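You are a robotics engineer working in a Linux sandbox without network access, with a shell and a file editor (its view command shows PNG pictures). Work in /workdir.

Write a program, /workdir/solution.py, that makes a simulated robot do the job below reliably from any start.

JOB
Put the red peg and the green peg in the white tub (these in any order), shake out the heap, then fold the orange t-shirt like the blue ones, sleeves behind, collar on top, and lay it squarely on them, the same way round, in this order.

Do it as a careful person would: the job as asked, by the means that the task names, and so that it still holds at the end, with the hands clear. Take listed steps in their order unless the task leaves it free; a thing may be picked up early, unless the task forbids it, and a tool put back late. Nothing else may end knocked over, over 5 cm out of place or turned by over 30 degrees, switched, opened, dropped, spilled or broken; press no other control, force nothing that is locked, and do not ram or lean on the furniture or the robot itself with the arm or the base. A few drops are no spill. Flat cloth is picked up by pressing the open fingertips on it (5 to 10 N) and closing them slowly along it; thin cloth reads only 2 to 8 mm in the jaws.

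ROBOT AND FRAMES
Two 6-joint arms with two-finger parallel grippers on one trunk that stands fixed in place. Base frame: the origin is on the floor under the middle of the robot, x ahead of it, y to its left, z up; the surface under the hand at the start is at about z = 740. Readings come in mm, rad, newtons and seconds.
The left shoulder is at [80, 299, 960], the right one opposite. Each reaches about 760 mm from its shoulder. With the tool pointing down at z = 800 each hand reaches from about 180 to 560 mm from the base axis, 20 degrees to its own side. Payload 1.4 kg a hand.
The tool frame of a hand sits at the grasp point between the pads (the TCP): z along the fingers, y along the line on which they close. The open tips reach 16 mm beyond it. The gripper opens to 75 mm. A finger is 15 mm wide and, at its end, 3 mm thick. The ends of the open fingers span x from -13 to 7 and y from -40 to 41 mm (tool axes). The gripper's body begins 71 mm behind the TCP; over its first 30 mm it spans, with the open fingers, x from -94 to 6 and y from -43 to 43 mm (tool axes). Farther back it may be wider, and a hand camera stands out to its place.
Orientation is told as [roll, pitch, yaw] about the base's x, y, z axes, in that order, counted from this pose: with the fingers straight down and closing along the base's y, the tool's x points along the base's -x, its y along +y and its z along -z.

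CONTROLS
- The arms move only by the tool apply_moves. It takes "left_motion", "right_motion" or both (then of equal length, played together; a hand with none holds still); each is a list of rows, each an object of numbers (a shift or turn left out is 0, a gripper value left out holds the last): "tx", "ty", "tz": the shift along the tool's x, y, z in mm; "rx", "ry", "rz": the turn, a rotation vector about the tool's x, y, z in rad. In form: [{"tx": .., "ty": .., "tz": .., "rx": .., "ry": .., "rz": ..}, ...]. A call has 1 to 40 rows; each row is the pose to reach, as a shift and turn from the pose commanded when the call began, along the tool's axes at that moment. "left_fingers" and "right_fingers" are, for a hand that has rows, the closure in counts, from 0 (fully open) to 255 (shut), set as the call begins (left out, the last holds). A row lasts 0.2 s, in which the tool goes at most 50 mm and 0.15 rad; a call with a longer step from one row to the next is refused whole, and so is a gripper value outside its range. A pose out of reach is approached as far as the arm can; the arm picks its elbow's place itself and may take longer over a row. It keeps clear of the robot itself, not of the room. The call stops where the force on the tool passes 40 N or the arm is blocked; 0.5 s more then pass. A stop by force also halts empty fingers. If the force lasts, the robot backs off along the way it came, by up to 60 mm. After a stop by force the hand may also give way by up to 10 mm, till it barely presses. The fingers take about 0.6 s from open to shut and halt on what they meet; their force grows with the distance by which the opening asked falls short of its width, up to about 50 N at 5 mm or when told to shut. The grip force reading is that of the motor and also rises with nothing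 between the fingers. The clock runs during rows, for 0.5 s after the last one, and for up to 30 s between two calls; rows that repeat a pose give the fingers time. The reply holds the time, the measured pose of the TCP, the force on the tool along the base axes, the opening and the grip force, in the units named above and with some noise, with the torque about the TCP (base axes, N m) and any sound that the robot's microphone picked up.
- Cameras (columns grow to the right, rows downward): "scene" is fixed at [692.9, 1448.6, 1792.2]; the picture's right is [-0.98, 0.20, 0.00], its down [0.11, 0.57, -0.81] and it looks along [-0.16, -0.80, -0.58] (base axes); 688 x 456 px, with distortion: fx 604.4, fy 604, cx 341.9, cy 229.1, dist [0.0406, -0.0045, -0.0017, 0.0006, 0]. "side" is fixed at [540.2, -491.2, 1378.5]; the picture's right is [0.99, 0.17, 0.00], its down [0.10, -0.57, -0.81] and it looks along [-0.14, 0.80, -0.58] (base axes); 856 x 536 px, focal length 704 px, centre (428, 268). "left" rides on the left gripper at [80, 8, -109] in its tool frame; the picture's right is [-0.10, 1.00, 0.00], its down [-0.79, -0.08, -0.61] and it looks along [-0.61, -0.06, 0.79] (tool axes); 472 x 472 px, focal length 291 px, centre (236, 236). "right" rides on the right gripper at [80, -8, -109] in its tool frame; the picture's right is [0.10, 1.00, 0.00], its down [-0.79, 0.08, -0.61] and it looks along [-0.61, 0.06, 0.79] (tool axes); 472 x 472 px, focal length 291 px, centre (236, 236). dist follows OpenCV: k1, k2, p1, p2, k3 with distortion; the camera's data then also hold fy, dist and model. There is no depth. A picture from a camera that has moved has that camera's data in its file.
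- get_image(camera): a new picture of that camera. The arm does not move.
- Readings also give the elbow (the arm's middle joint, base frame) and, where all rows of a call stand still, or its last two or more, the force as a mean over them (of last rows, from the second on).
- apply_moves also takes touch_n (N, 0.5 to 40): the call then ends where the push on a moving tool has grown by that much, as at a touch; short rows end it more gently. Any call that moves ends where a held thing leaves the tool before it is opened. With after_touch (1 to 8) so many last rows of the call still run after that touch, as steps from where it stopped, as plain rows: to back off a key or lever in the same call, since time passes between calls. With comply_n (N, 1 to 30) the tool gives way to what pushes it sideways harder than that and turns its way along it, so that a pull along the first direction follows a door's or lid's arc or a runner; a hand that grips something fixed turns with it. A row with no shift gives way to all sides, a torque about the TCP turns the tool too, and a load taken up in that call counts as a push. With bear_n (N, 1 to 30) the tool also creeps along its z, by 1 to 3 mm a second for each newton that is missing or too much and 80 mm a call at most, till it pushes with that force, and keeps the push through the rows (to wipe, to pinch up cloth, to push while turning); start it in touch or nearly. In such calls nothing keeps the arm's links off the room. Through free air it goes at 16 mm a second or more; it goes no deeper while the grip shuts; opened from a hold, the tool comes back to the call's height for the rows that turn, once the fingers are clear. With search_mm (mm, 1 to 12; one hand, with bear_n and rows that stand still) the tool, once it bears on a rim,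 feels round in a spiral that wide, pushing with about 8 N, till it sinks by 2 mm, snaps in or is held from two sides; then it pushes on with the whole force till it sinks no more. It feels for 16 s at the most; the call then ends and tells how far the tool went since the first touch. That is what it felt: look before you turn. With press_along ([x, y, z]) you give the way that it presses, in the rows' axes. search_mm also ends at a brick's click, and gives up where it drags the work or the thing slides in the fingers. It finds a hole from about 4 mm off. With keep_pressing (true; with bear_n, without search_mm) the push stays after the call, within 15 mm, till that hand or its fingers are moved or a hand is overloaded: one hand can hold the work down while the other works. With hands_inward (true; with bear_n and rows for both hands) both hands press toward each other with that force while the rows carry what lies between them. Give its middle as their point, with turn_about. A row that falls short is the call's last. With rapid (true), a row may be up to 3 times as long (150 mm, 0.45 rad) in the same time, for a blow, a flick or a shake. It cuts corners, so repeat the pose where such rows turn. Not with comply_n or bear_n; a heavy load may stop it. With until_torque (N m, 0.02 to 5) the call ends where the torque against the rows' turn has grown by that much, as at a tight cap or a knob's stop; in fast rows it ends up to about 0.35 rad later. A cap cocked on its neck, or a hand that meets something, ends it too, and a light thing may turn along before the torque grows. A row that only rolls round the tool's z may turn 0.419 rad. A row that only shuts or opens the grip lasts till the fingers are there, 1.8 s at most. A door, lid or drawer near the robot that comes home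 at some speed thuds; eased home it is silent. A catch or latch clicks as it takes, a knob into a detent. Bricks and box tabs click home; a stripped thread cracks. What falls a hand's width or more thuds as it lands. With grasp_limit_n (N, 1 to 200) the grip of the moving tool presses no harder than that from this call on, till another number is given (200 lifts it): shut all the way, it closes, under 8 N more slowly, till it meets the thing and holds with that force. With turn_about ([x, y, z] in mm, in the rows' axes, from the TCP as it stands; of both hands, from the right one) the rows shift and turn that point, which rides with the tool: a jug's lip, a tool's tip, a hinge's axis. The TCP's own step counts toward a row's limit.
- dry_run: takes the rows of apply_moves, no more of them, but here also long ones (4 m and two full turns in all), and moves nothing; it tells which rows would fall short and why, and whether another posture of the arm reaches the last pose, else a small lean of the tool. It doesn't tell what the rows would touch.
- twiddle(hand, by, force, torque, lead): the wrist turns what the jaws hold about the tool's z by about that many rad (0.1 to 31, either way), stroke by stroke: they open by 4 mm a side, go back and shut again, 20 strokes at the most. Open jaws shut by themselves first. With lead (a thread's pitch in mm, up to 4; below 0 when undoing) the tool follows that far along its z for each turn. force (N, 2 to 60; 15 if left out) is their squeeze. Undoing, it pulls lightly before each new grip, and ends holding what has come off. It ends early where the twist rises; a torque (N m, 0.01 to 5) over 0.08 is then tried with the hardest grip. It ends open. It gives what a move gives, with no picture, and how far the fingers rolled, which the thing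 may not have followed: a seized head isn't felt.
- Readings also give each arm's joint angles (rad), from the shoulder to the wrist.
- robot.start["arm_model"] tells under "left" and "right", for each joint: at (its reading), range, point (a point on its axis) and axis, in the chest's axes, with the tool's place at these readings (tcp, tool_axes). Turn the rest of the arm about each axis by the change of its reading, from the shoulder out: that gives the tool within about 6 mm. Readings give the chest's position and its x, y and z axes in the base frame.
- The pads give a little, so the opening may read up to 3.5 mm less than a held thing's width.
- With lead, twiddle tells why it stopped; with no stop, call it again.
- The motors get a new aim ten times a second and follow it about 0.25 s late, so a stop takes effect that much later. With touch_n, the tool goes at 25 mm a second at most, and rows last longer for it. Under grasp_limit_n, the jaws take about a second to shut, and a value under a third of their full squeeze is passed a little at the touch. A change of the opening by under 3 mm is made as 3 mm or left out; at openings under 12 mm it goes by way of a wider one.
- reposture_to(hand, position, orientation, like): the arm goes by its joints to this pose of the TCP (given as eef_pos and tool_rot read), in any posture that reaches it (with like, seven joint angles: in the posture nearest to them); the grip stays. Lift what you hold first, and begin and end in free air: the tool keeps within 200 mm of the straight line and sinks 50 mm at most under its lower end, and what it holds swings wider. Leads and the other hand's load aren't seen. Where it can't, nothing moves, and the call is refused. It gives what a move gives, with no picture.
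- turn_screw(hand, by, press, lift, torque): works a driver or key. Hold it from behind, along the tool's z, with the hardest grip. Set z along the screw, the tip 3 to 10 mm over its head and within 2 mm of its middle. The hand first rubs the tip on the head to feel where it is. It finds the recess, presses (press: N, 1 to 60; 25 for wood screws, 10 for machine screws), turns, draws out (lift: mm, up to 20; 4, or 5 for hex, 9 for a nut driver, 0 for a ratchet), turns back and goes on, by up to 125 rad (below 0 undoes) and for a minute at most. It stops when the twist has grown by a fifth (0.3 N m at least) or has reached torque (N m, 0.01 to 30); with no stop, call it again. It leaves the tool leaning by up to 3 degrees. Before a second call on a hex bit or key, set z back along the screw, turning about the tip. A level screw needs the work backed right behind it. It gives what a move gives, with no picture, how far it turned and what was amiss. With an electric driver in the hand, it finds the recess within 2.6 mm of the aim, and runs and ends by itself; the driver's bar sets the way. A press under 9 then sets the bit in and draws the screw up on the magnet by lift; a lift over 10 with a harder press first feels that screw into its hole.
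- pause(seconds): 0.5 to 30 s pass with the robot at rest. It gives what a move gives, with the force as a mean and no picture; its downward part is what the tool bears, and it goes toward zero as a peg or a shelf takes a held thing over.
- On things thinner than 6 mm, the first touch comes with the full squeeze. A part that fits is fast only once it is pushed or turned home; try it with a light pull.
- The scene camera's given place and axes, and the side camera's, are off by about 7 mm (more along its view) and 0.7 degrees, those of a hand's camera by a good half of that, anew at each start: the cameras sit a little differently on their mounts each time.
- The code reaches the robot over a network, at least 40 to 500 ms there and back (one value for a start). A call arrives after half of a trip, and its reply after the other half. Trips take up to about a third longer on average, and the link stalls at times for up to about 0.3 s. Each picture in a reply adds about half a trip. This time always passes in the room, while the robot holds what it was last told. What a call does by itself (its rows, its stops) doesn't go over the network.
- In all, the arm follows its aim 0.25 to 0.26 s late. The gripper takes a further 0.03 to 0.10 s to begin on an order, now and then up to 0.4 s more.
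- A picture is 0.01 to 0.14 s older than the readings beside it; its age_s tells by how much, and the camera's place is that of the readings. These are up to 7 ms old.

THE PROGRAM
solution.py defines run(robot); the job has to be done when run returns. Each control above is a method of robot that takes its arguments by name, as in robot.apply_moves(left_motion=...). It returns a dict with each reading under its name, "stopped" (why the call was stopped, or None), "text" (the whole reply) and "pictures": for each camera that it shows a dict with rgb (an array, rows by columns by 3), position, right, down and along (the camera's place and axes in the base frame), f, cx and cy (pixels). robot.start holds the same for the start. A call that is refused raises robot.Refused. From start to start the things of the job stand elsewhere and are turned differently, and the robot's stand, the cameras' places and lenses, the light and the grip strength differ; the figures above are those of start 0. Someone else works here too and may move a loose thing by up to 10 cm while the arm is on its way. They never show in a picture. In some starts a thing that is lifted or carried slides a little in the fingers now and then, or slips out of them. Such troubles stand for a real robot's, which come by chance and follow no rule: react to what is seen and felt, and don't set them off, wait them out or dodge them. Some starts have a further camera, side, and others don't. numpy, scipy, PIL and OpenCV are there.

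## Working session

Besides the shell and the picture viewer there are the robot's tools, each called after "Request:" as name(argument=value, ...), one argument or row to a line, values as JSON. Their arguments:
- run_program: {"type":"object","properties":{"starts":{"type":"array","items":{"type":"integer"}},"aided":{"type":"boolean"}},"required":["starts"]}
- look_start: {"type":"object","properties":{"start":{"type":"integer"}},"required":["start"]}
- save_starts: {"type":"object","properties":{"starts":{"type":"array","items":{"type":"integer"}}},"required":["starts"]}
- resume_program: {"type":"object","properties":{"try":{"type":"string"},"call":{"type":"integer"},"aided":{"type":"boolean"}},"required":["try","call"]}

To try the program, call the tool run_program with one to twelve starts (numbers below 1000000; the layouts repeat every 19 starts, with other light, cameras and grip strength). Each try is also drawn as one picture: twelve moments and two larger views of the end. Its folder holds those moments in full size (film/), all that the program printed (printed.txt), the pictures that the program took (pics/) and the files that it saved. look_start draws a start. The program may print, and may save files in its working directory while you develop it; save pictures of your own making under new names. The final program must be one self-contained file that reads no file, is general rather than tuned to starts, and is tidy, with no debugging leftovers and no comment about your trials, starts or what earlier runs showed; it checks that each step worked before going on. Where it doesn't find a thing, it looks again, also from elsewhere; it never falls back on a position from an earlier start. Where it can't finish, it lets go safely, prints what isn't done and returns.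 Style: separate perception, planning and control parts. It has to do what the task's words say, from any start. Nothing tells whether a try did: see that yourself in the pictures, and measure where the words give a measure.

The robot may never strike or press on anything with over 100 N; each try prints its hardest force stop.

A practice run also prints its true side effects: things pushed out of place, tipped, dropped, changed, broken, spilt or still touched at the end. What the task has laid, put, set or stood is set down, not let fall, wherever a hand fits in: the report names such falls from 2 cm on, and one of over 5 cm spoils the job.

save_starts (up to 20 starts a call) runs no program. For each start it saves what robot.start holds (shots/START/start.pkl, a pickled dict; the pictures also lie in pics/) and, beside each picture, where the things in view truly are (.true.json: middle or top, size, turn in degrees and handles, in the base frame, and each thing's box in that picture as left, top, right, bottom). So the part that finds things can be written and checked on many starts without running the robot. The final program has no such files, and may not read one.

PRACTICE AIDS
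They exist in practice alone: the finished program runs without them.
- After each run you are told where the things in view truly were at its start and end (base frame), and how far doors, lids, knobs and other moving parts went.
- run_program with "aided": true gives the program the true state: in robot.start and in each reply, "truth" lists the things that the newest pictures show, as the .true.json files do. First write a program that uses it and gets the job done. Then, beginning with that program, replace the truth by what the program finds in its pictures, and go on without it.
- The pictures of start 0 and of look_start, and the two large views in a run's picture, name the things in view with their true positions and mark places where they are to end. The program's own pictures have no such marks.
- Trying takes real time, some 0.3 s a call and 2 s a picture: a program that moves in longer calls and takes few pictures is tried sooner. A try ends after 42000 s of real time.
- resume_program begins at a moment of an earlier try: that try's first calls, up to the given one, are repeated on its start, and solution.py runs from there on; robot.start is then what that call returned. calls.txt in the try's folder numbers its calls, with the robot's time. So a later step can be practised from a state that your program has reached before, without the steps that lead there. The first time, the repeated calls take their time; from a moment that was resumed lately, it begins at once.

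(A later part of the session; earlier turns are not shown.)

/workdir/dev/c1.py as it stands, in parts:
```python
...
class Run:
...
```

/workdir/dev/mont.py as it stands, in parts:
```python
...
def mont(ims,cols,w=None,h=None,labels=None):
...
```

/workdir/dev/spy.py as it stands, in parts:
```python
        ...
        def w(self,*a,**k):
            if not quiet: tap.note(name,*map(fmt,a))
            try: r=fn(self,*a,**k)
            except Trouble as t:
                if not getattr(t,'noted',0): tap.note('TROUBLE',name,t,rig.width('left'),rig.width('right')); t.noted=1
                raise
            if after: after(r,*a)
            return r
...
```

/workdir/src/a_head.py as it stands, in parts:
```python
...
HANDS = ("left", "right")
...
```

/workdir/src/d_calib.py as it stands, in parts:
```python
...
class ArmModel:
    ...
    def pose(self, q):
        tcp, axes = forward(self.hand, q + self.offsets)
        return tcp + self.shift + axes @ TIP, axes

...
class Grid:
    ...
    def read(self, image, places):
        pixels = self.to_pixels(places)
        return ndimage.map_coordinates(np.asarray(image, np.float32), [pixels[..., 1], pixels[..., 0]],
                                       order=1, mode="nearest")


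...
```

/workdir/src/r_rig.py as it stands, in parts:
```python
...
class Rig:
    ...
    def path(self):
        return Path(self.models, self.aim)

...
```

View /workdir/view/b.png

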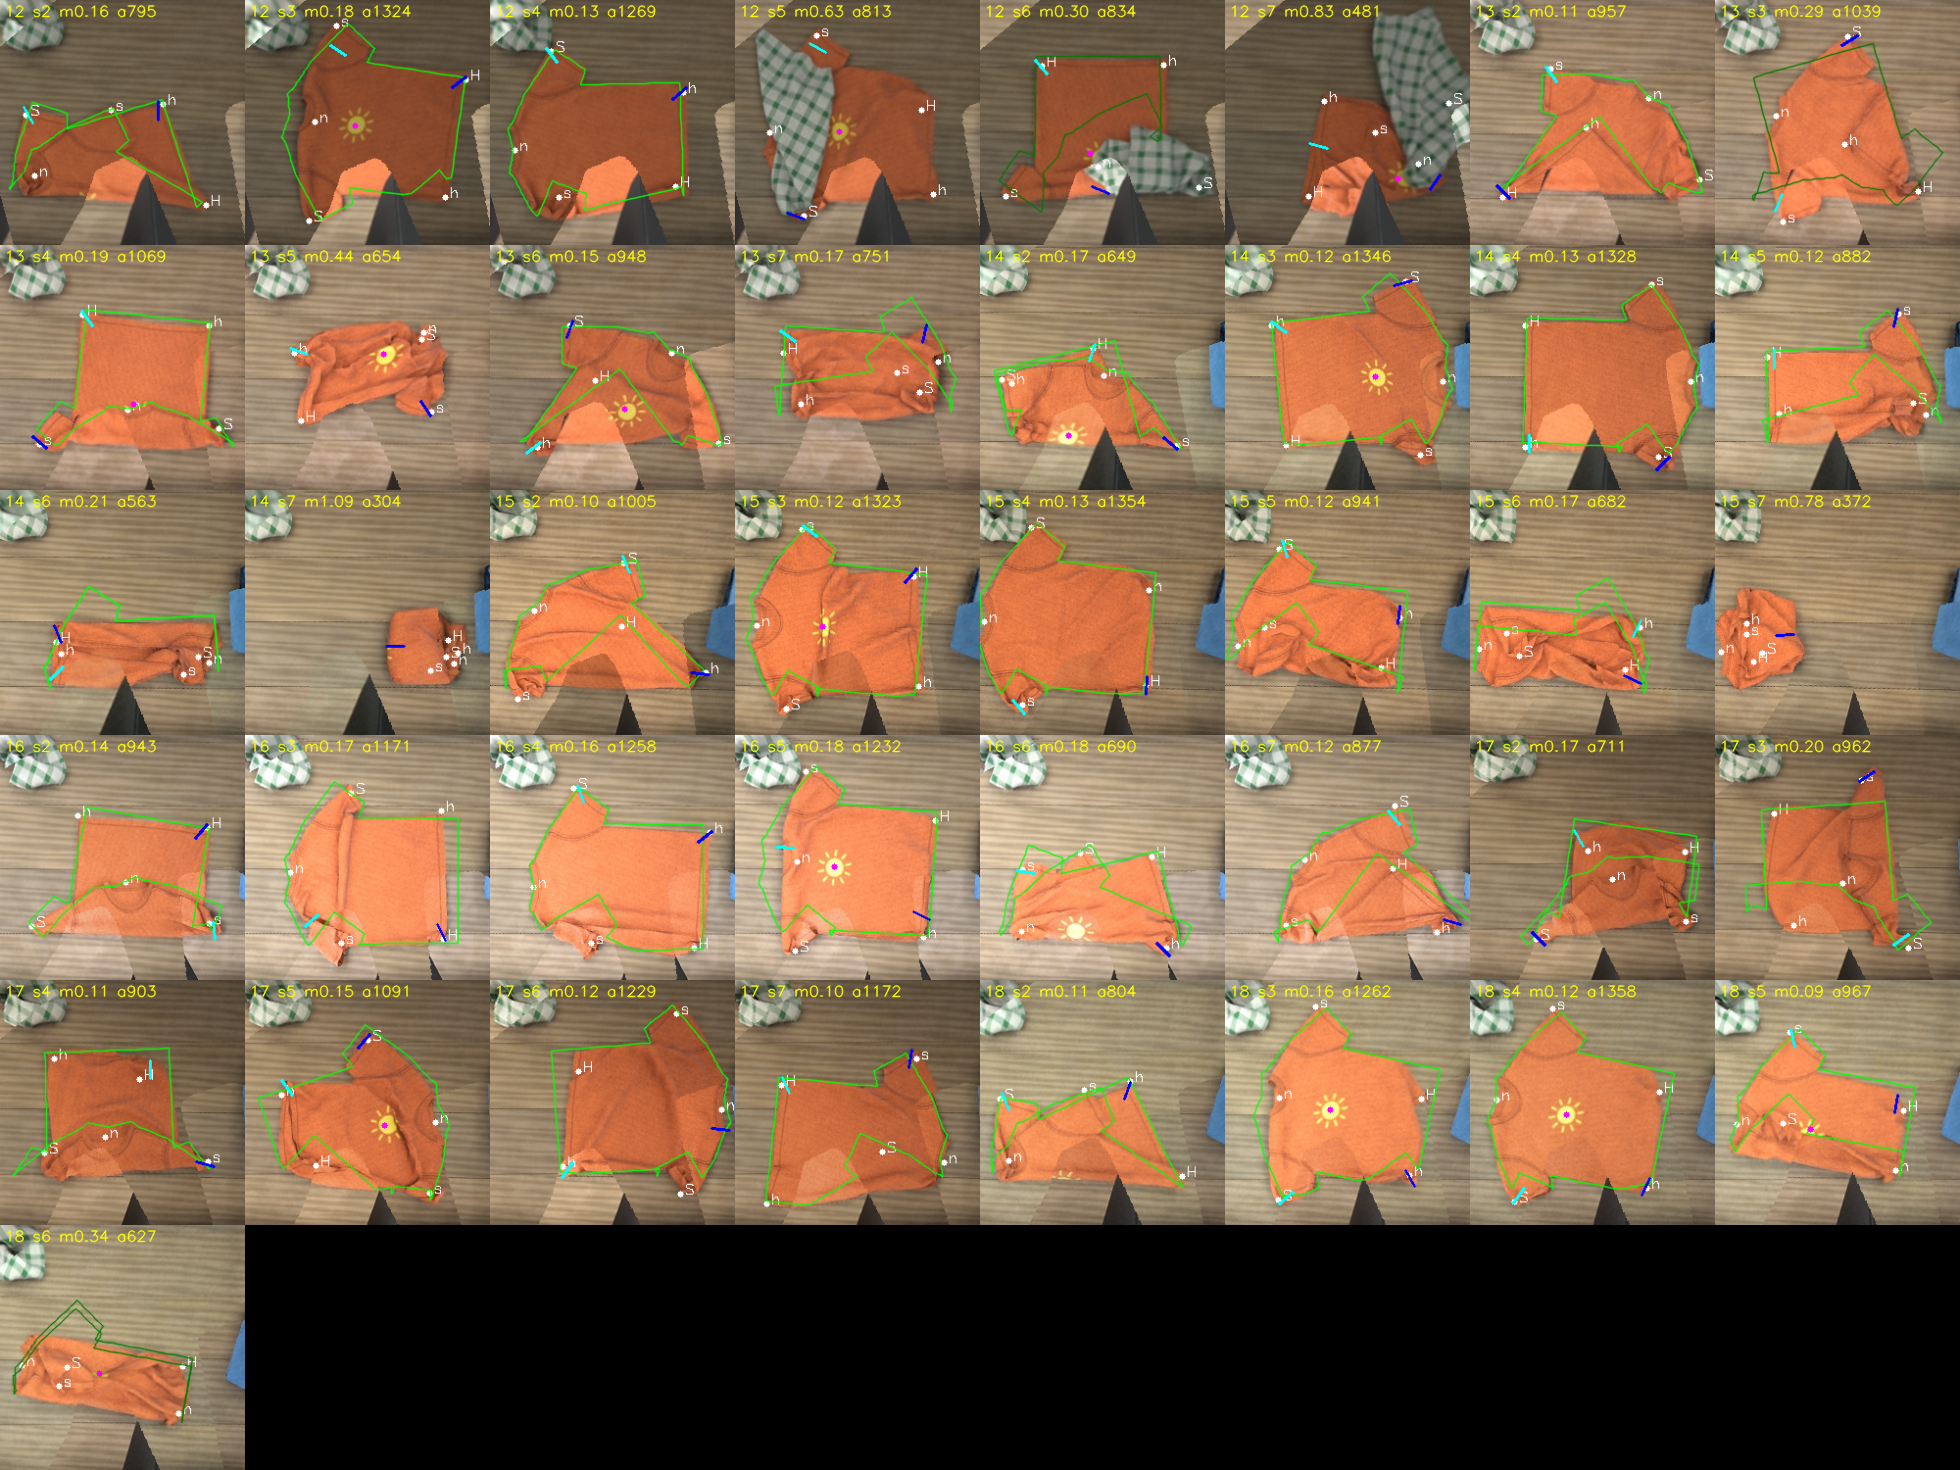

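View /workdir/view/a.png

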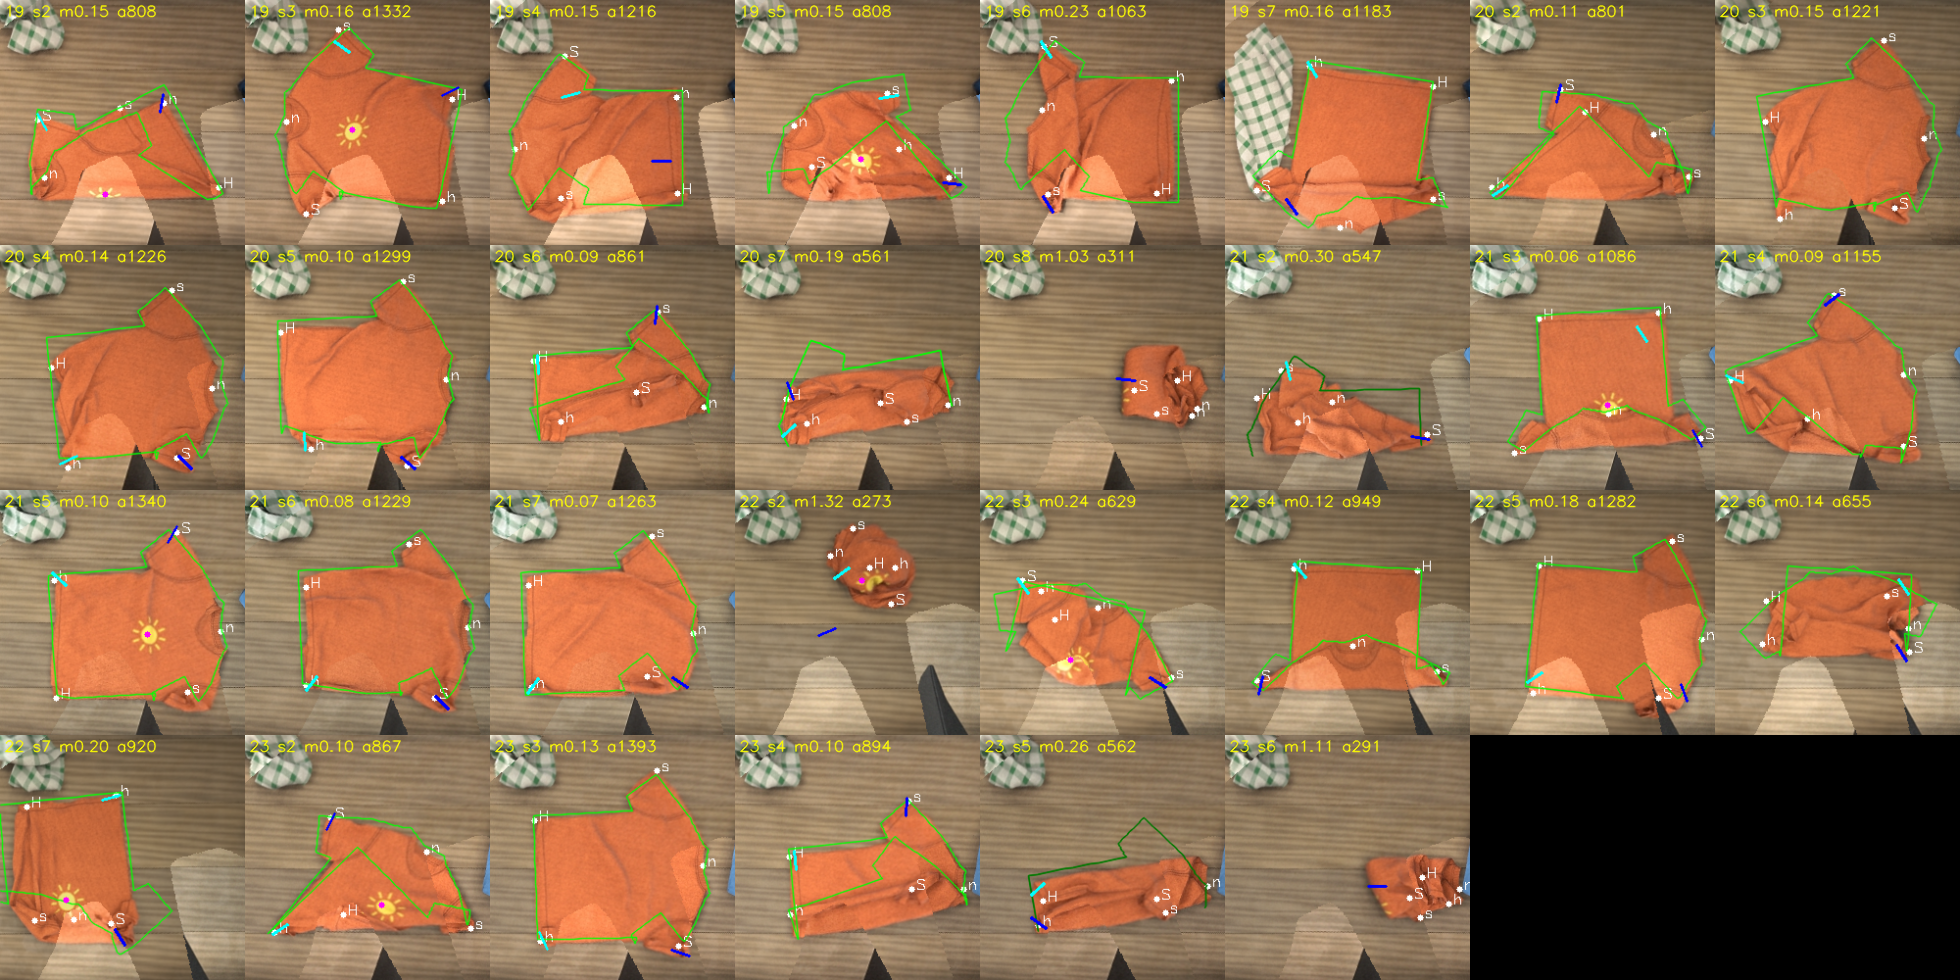

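```bash
cd /workdir && grep -hE "TROUBLE|short by|STOP" runs/008_start*/notes.txt | cut -c1-210; sed -n '/S5/,/S6/p' runs/008_start22/notes.txt; cat > dev/t28.py <<'E'
exec(open('/workdir/dev/c1.py').read())
for n in (14,21,23,16):
    r=Run('008_start%d'%n);pin=None
    for i,(name,kw,res,t,cpu) in enumerate(r.calls):
        if name!='apply_moves' or 'left_eef_pos' not in res: continue
        T=[r.models[h].pose(np.delete(res[h+'_joint angles'],2))[0] for h in HANDS]
        if kw.get('left_fingers')==255 and kw.get('right_fingers')==255: pin=np.linalg.norm(T[0]-T[1])
        if res['left_width']<10 and res['right_width']<10 and T[0][2]>1100:
            print(n,i,'pinch',pin and round(pin),'span',round(np.linalg.norm(T[0]-T[1])),res['left_force'],res['right_force'],res['left_width'],res['right_width'])
E
python3 dev/t28.py; grep -h "lay Spread" runs/008_start{14,21,23,16}/notes.txt
```

```text
[87 166s 28m] TROUBLE lay a place is out of reach 2.9 2.9
[101 205s 37m] TROUBLE lay a place is out of reach 2.5 4.0
[94 179s 29m] right hand out of reach, approached as far as the arm can: row 15 (row 15: the arm would meet the other arm; short by 13.0 mm and 0.052 rad)
[94 179s 29m] TROUBLE pinch a move fell short 44.5 44.0
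[76 126s 20m] TROUBLE pinch the cloth is not between the fingers 2.5 0.0
[87 149s 28m] right hand out of reach, approached as far as the arm can: row 1 (row 1: the arm can't take that pose from this posture; short by 0.0 mm and 0.052 rad)
[87 149s 28m] TROUBLE lay a move fell short 44.2 43.4
[60 91s 4m] TROUBLE pinch the cloth is not between the fingers 0.3 75.0
[91 182s 32m] right hand out of reach, approached as far as the arm can: row 10 (row 10: joint 4 at its end (1 is at the shoulder); short by 13.0 mm and 0.035 rad)
[91 182s 32m] TROUBLE lay a move fell short 1.9 2.4
[88 170s 30m] S5 Cloth(1273) (0.93, 772.0)
[88 170s 30m] lay_again Cloth(1273) Lay([ 409. -275.] -2 m0.18)
[90 179s 31m]   pinched ('l', [310, 152], 'jaw', 122, 'w', 2.0) ('r', [274, -214], 'jaw', 21, 'w', 2.5)
[90 179s 31m] lay Spread(360 y22 [0, 22]) {l,r}
[91 182s 32m] right hand out of reach, approached as far as the arm can: row 10 (row 10: joint 4 at its end (1 is at the shoulder); short by 13.0 mm and 0.035 rad)
[91 182s 32m] TROUBLE lay a move fell short 1.9 2.4
[91 182s 32m] put_down
[97 192s 35m] S6 Cloth(631) (0.46, 815.0)
14 65 pinch None span 425 [4.3, -3.7, 7.3] [4.6, 7.1, 6.4] 5.2 2.2
14 72 pinch 292 span 306 [6.1, -1.8, 7.6] [0.8, 0.7, 1.0] 2.8 2.4
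14 79 pinch 317 span 302 [-2.0, -0.8, -2.5] [-3.0, 0.7, -6.2] 2.2 3.2
21 64 pinch None span 400 [-2.7, -8.2, -6.8] [1.0, 10.4, 0.3] 3.4 2.2
21 71 pinch 356 span 477 [0.0, -2.1, -3.7] [-2.1, 2.4, -6.4] 2.2 2.2
21 78 pinch 283 span 299 [-0.8, -2.6, -3.0] [-3.8, 0.5, -9.1] 2.8 3.1
21 85 pinch 299 span 322 [-3.6, -2.4, -5.6] [-3.6, 3.4, -5.5] 2.8 3.4
21 95 pinch 296 span 315 [0.5, -0.1, 0.8] [5.1, 0.5, 4.7] 2.2 2.2
21 102 pinch 321 span 355 [2.0, -4.1, 1.0] [-5.1, 4.6, -9.5] 3.4 3.1
21 109 pinch 357 span 381 [-4.6, -1.1, -10.0] [-1.0, 2.4, 0.4] 2.5 2.2
23 65 pinch None span 474 [4.0, -1.5, 6.8] [-1.3, 0.7, -5.4] 2.8 2.3
23 72 pinch 288 span 310 [5.4, -2.2, 8.5] [-5.0, 1.4, -6.7] 2.8 2.8
16 65 pinch None span 460 [0.4, -3.7, 1.9] [0.1, 0.4, -3.7] 2.4 3.1
16 72 pinch 227 span 249 [-6.8, 2.5, -11.4] [-3.9, 1.4, -6.7] 4.2 2.4
16 79 pinch 317 span 346 [6.0, -3.6, 9.3] [0.2, 2.2, -0.2] 2.4 2.8
16 86 pinch 324 span 296 [-0.1, -0.1, -4.7] [-1.6, 0.6, -2.7] 2.1 2.4
16 93 pinch 362 span 413 [2.5, -7.8, 4.1] [-2.4, 10.0, -5.0] 4.2 3.5
16 100 pinch 380 span 438 [-0.4, -5.1, -0.5] [-3.2, 7.9, -8.0] 3.8 3.1
16 107 pinch 293 span 310 [-1.8, -0.8, -5.9] [5.1, 2.5, 7.9] 3.1 3.8
[64 101s 10m] lay Spread(490 y0 [0, 0]) {l,r}
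[71 120s 17m] lay Spread(302 y-3 [0, 56]) {l,r}
[78 141s 23m] lay Spread(298 y8 [0, 56]) {l,r}
[63 84s 9m] lay Spread(490 y0 [0, 0]) {l,r}
[70 102s 15m] lay Spread(490 y0 [0, 0]) {l,r}
[77 122s 20m] lay Spread(322 y8 [0, 50]) {l,r}
[84 141s 25m] lay Spread(320 y7 [0, 50]) {l,r}
[94 160s 30m] lay Spread(304 y-3 [0, 56]) {l,r}
[101 180s 34m] lay Spread(390 y27 [0, 11]) {l,r}
[108 199s 38m] lay Spread(402 y28 [1, 0]) {l,r}
[64 94s 9m] lay Spread(490 y0 [0, 0]) {l,r}
[71 115s 14m] lay Spread(318 y7 [0, 42]) {l,r}
[64 101s 10m] lay Spread(490 y0 [0, 0]) {l,r}
[71 122s 17m] lay Spread(244 y-43 [48, 0]) {l,r}
[78 144s 23m] lay Spread(354 y-24 [0, 27]) {l,r}
[85 164s 26m] lay Spread(294 y0 [56, 0]) {l,r}
[92 184s 31m] lay Spread(490 y0 [0, 0]) {l,r}
[99 205s 37m] lay Spread(490 y0 [0, 0]) {l,r}
[106 225s 41m] lay Spread(312 y-4 [56, 0]) {l,r}
```

```bash
cd /workdir && cat > dev/rod.py <<'E'
import numpy as np,cv2,sys
sys.path.insert(0,'/workdir/dev');from mont import mont
def sim(Lfar,Lnear,keys,ell,mu,pleat=20,muc=0.6,ds=5.,snap=0.5):
    # keys: t,x,h,tilt ; rod: near end ... ridge ... far end ; starts hanging
    s=np.arange(-Lnear,Lfar+1,ds);s-=s[abs(s).argmin()];N=len(s);K=np.array(keys,float);g=9810.;dt=1.5e-4
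    pin=abs(s)<=pleat
    def grip(t):
        x,h,a=(np.mean([np.interp(t-d,K[:,0],K[:,i]) for d in (0,.05,.1,.15,.2)]) for i in (1,2,3));d=np.array([np.sin(a),-np.cos(a)]);n=np.array([np.cos(a),np.sin(a)])
        return np.array([x,h])+(abs(s[:,None])-pleat)*d+np.sign(s[:,None])*2.6*n
    P=grip(0);V=P*0;B=g*ell**3/ds**4;ks=6e6;out=[];T=K[-1,0]
    for k in range(int((T+0.8)/dt)):
        t=k*dt
        if k%50==0:
            D=np.linalg.norm(P[:,None]-P,axis=-1);I,J=np.nonzero(np.triu(D<12,3));G0=grip(t);G1=grip(t+50*dt)
        F=np.zeros_like(P);F[:,1]=-g;e=P[1:]-P[:-1];l=np.hypot(*e.T)[:,None];u=e/l
        f=(ks*(l-ds)+300*((V[1:]-V[:-1])*u).sum(1,keepdims=True))*u
        c=B*(e[1:]-e[:-1])+30*(V[2:]-2*V[1:-1]+V[:-2]);f[:-1]-=c;f[1:]+=c
        F[:-1]+=f;F[1:]-=f;F-=3*V
        if len(I):
            d=P[I]-P[J];r=np.hypot(*d.T)[:,None];n=d/r;fn=2e5*np.maximum(5.5-r,0);w=V[I]-V[J];w=w/(np.hypot(*w.T)[:,None]+10)
            ff=fn*(n-muc*w);np.add.at(F,I,ff);np.add.at(F,J,-ff)
        V+=F*dt;pen=np.maximum(-(P[:,1]-2)/dt-V[:,1],0);V[:,1]+=pen;V[:,0]-=np.clip(V[:,0],-mu*pen,mu*pen)
        if t<T: V[pin]=((G0+(G1-G0)*(k%50+1)/50-P)/dt)[pin]
        P=P+V*dt
        if k%int(snap/dt)==0: out.append(P.copy())
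    return s,out+[P]
def draw(out,x0=-260,x1=60,H=340,sc=1.5):
    im=np.full((int(H*sc),int((x1-x0)*sc),3),255,np.uint8)
    for i,P in enumerate(out):
        last=i==len(out)-1
        cv2.polylines(im,[(np.c_[P[:,0]-x0,H-5-P[:,1]]*sc*16).astype(np.int32)],0,(0,0,255) if last else (200,int(200-150*i/len(out)),100),1+last,cv2.LINE_AA,4)
    return im
def job(a):
    Lf,Ln,keys,ell,mu=a;s,o=sim(Lf,Ln,keys,ell,mu);P=o[-1];i=P[:,0].argmax();j=P[:,0].argmin()
    return draw(o),f'l{ell} mu{mu} far {P[i,0]:.0f} s{s[i]:.0f} near {P[j,0]:.0f} s{s[j]:.0f}'
if __name__=='__main__':
    from multiprocessing import Pool
    keys=[(0,-200,330,0),(.5,-200,330,0),(.8,-165,305,0),(2.4,15,150,0),(3.2,-70,95,.3),(4,-150,22,.8),(4.4,-150,22,.8)]
    A=[(Lf,Ln,keys,ell,mu) for Lf,Ln in ((237,67),(328,158)) for ell in (14,22) for mu in (.4,.9)]
    R=Pool(2).map(job,A);cv2.imwrite('/workdir/view/a.png',mont([r[0] for r in R],4,labels=[r[1] for r in R]))
E
time OMP_NUM_THREADS=1 python3 dev/rod.py
```

```text
real	0m19.483s
user	0m37.999s
sys	0m0.108s
```

View /workdir/view/a.png

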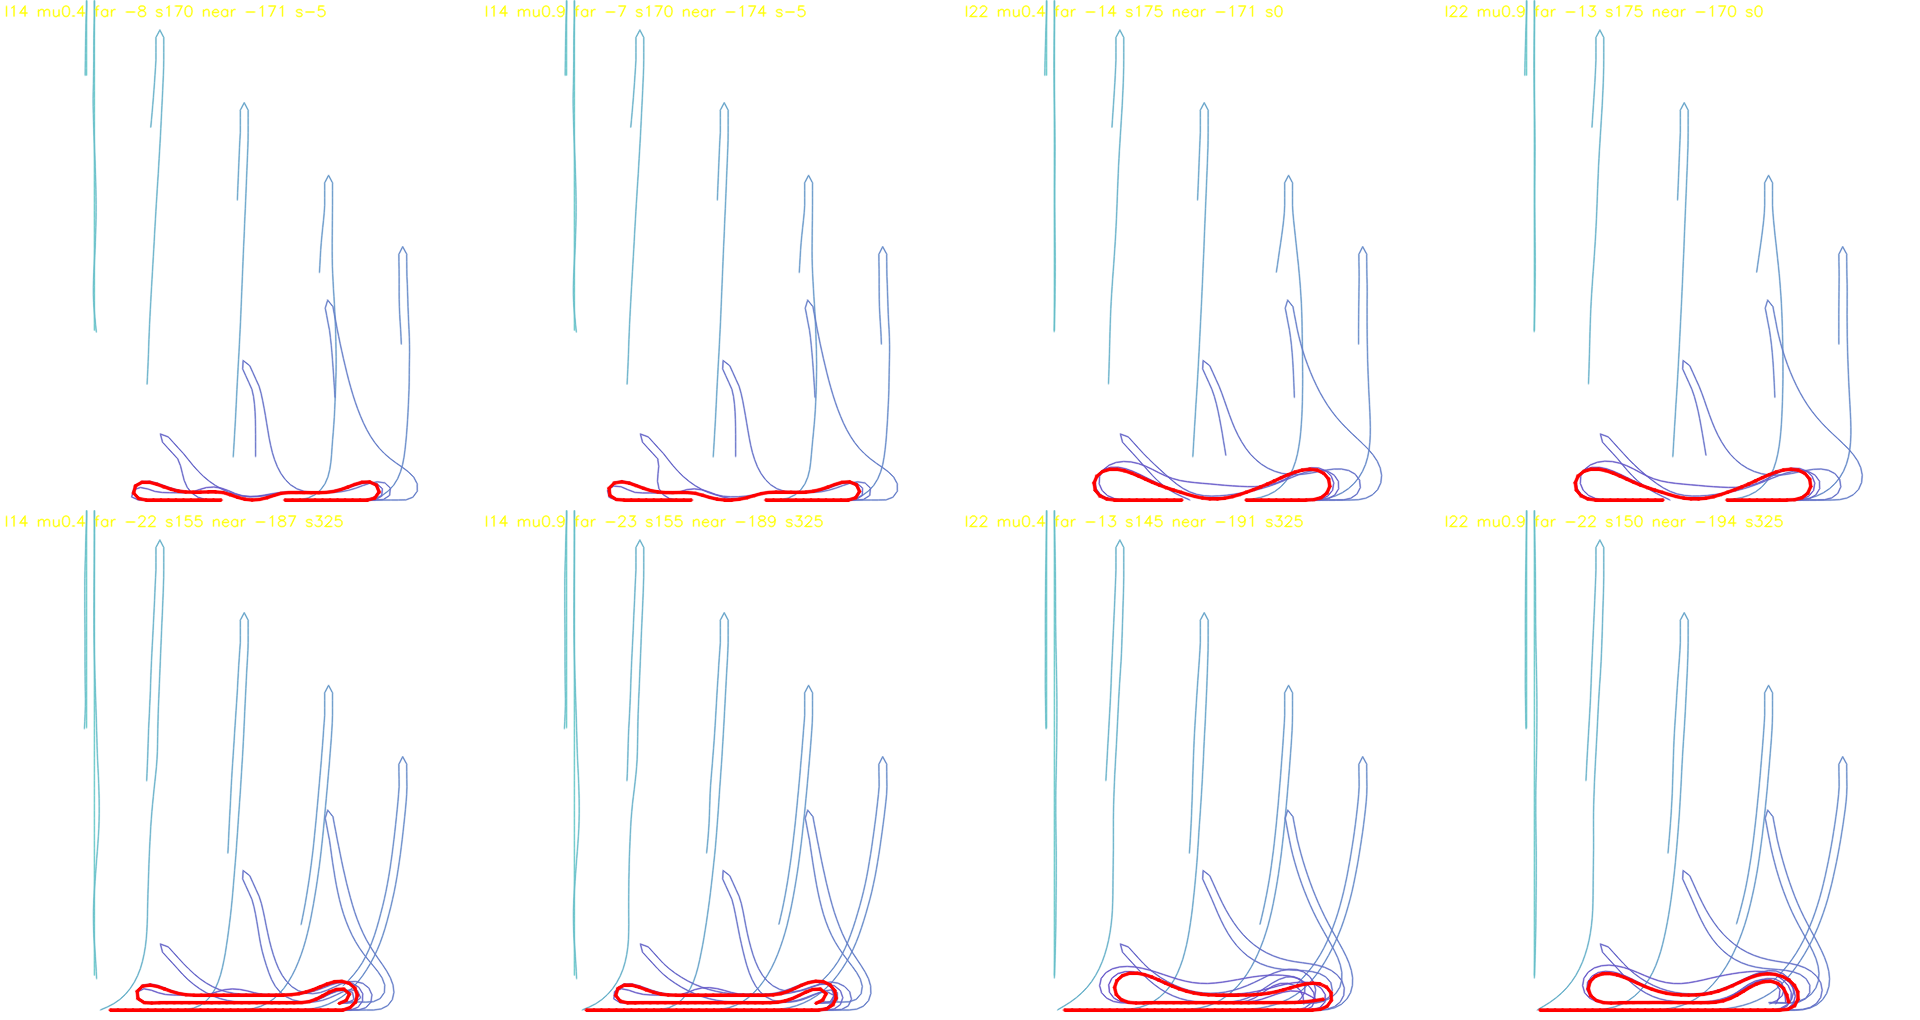

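```bash
cd /workdir && sed -i 's/F-=3\*V/F-=1.5*V/; s/^    keys=.*/    keys=[(0,-200,335,0),(.3,-200,335,0),(.7,-150,300,0),(2.1,0,175,0),(2.3,0,175,0),(2.7,-35,145,0),(3.4,-100,80,.4),(4,-150,22,.8),(4.4,-150,22,.8)]/' dev/rod.py && OMP_NUM_THREADS=1 python3 dev/rod.py
```

```text
(no output)
```

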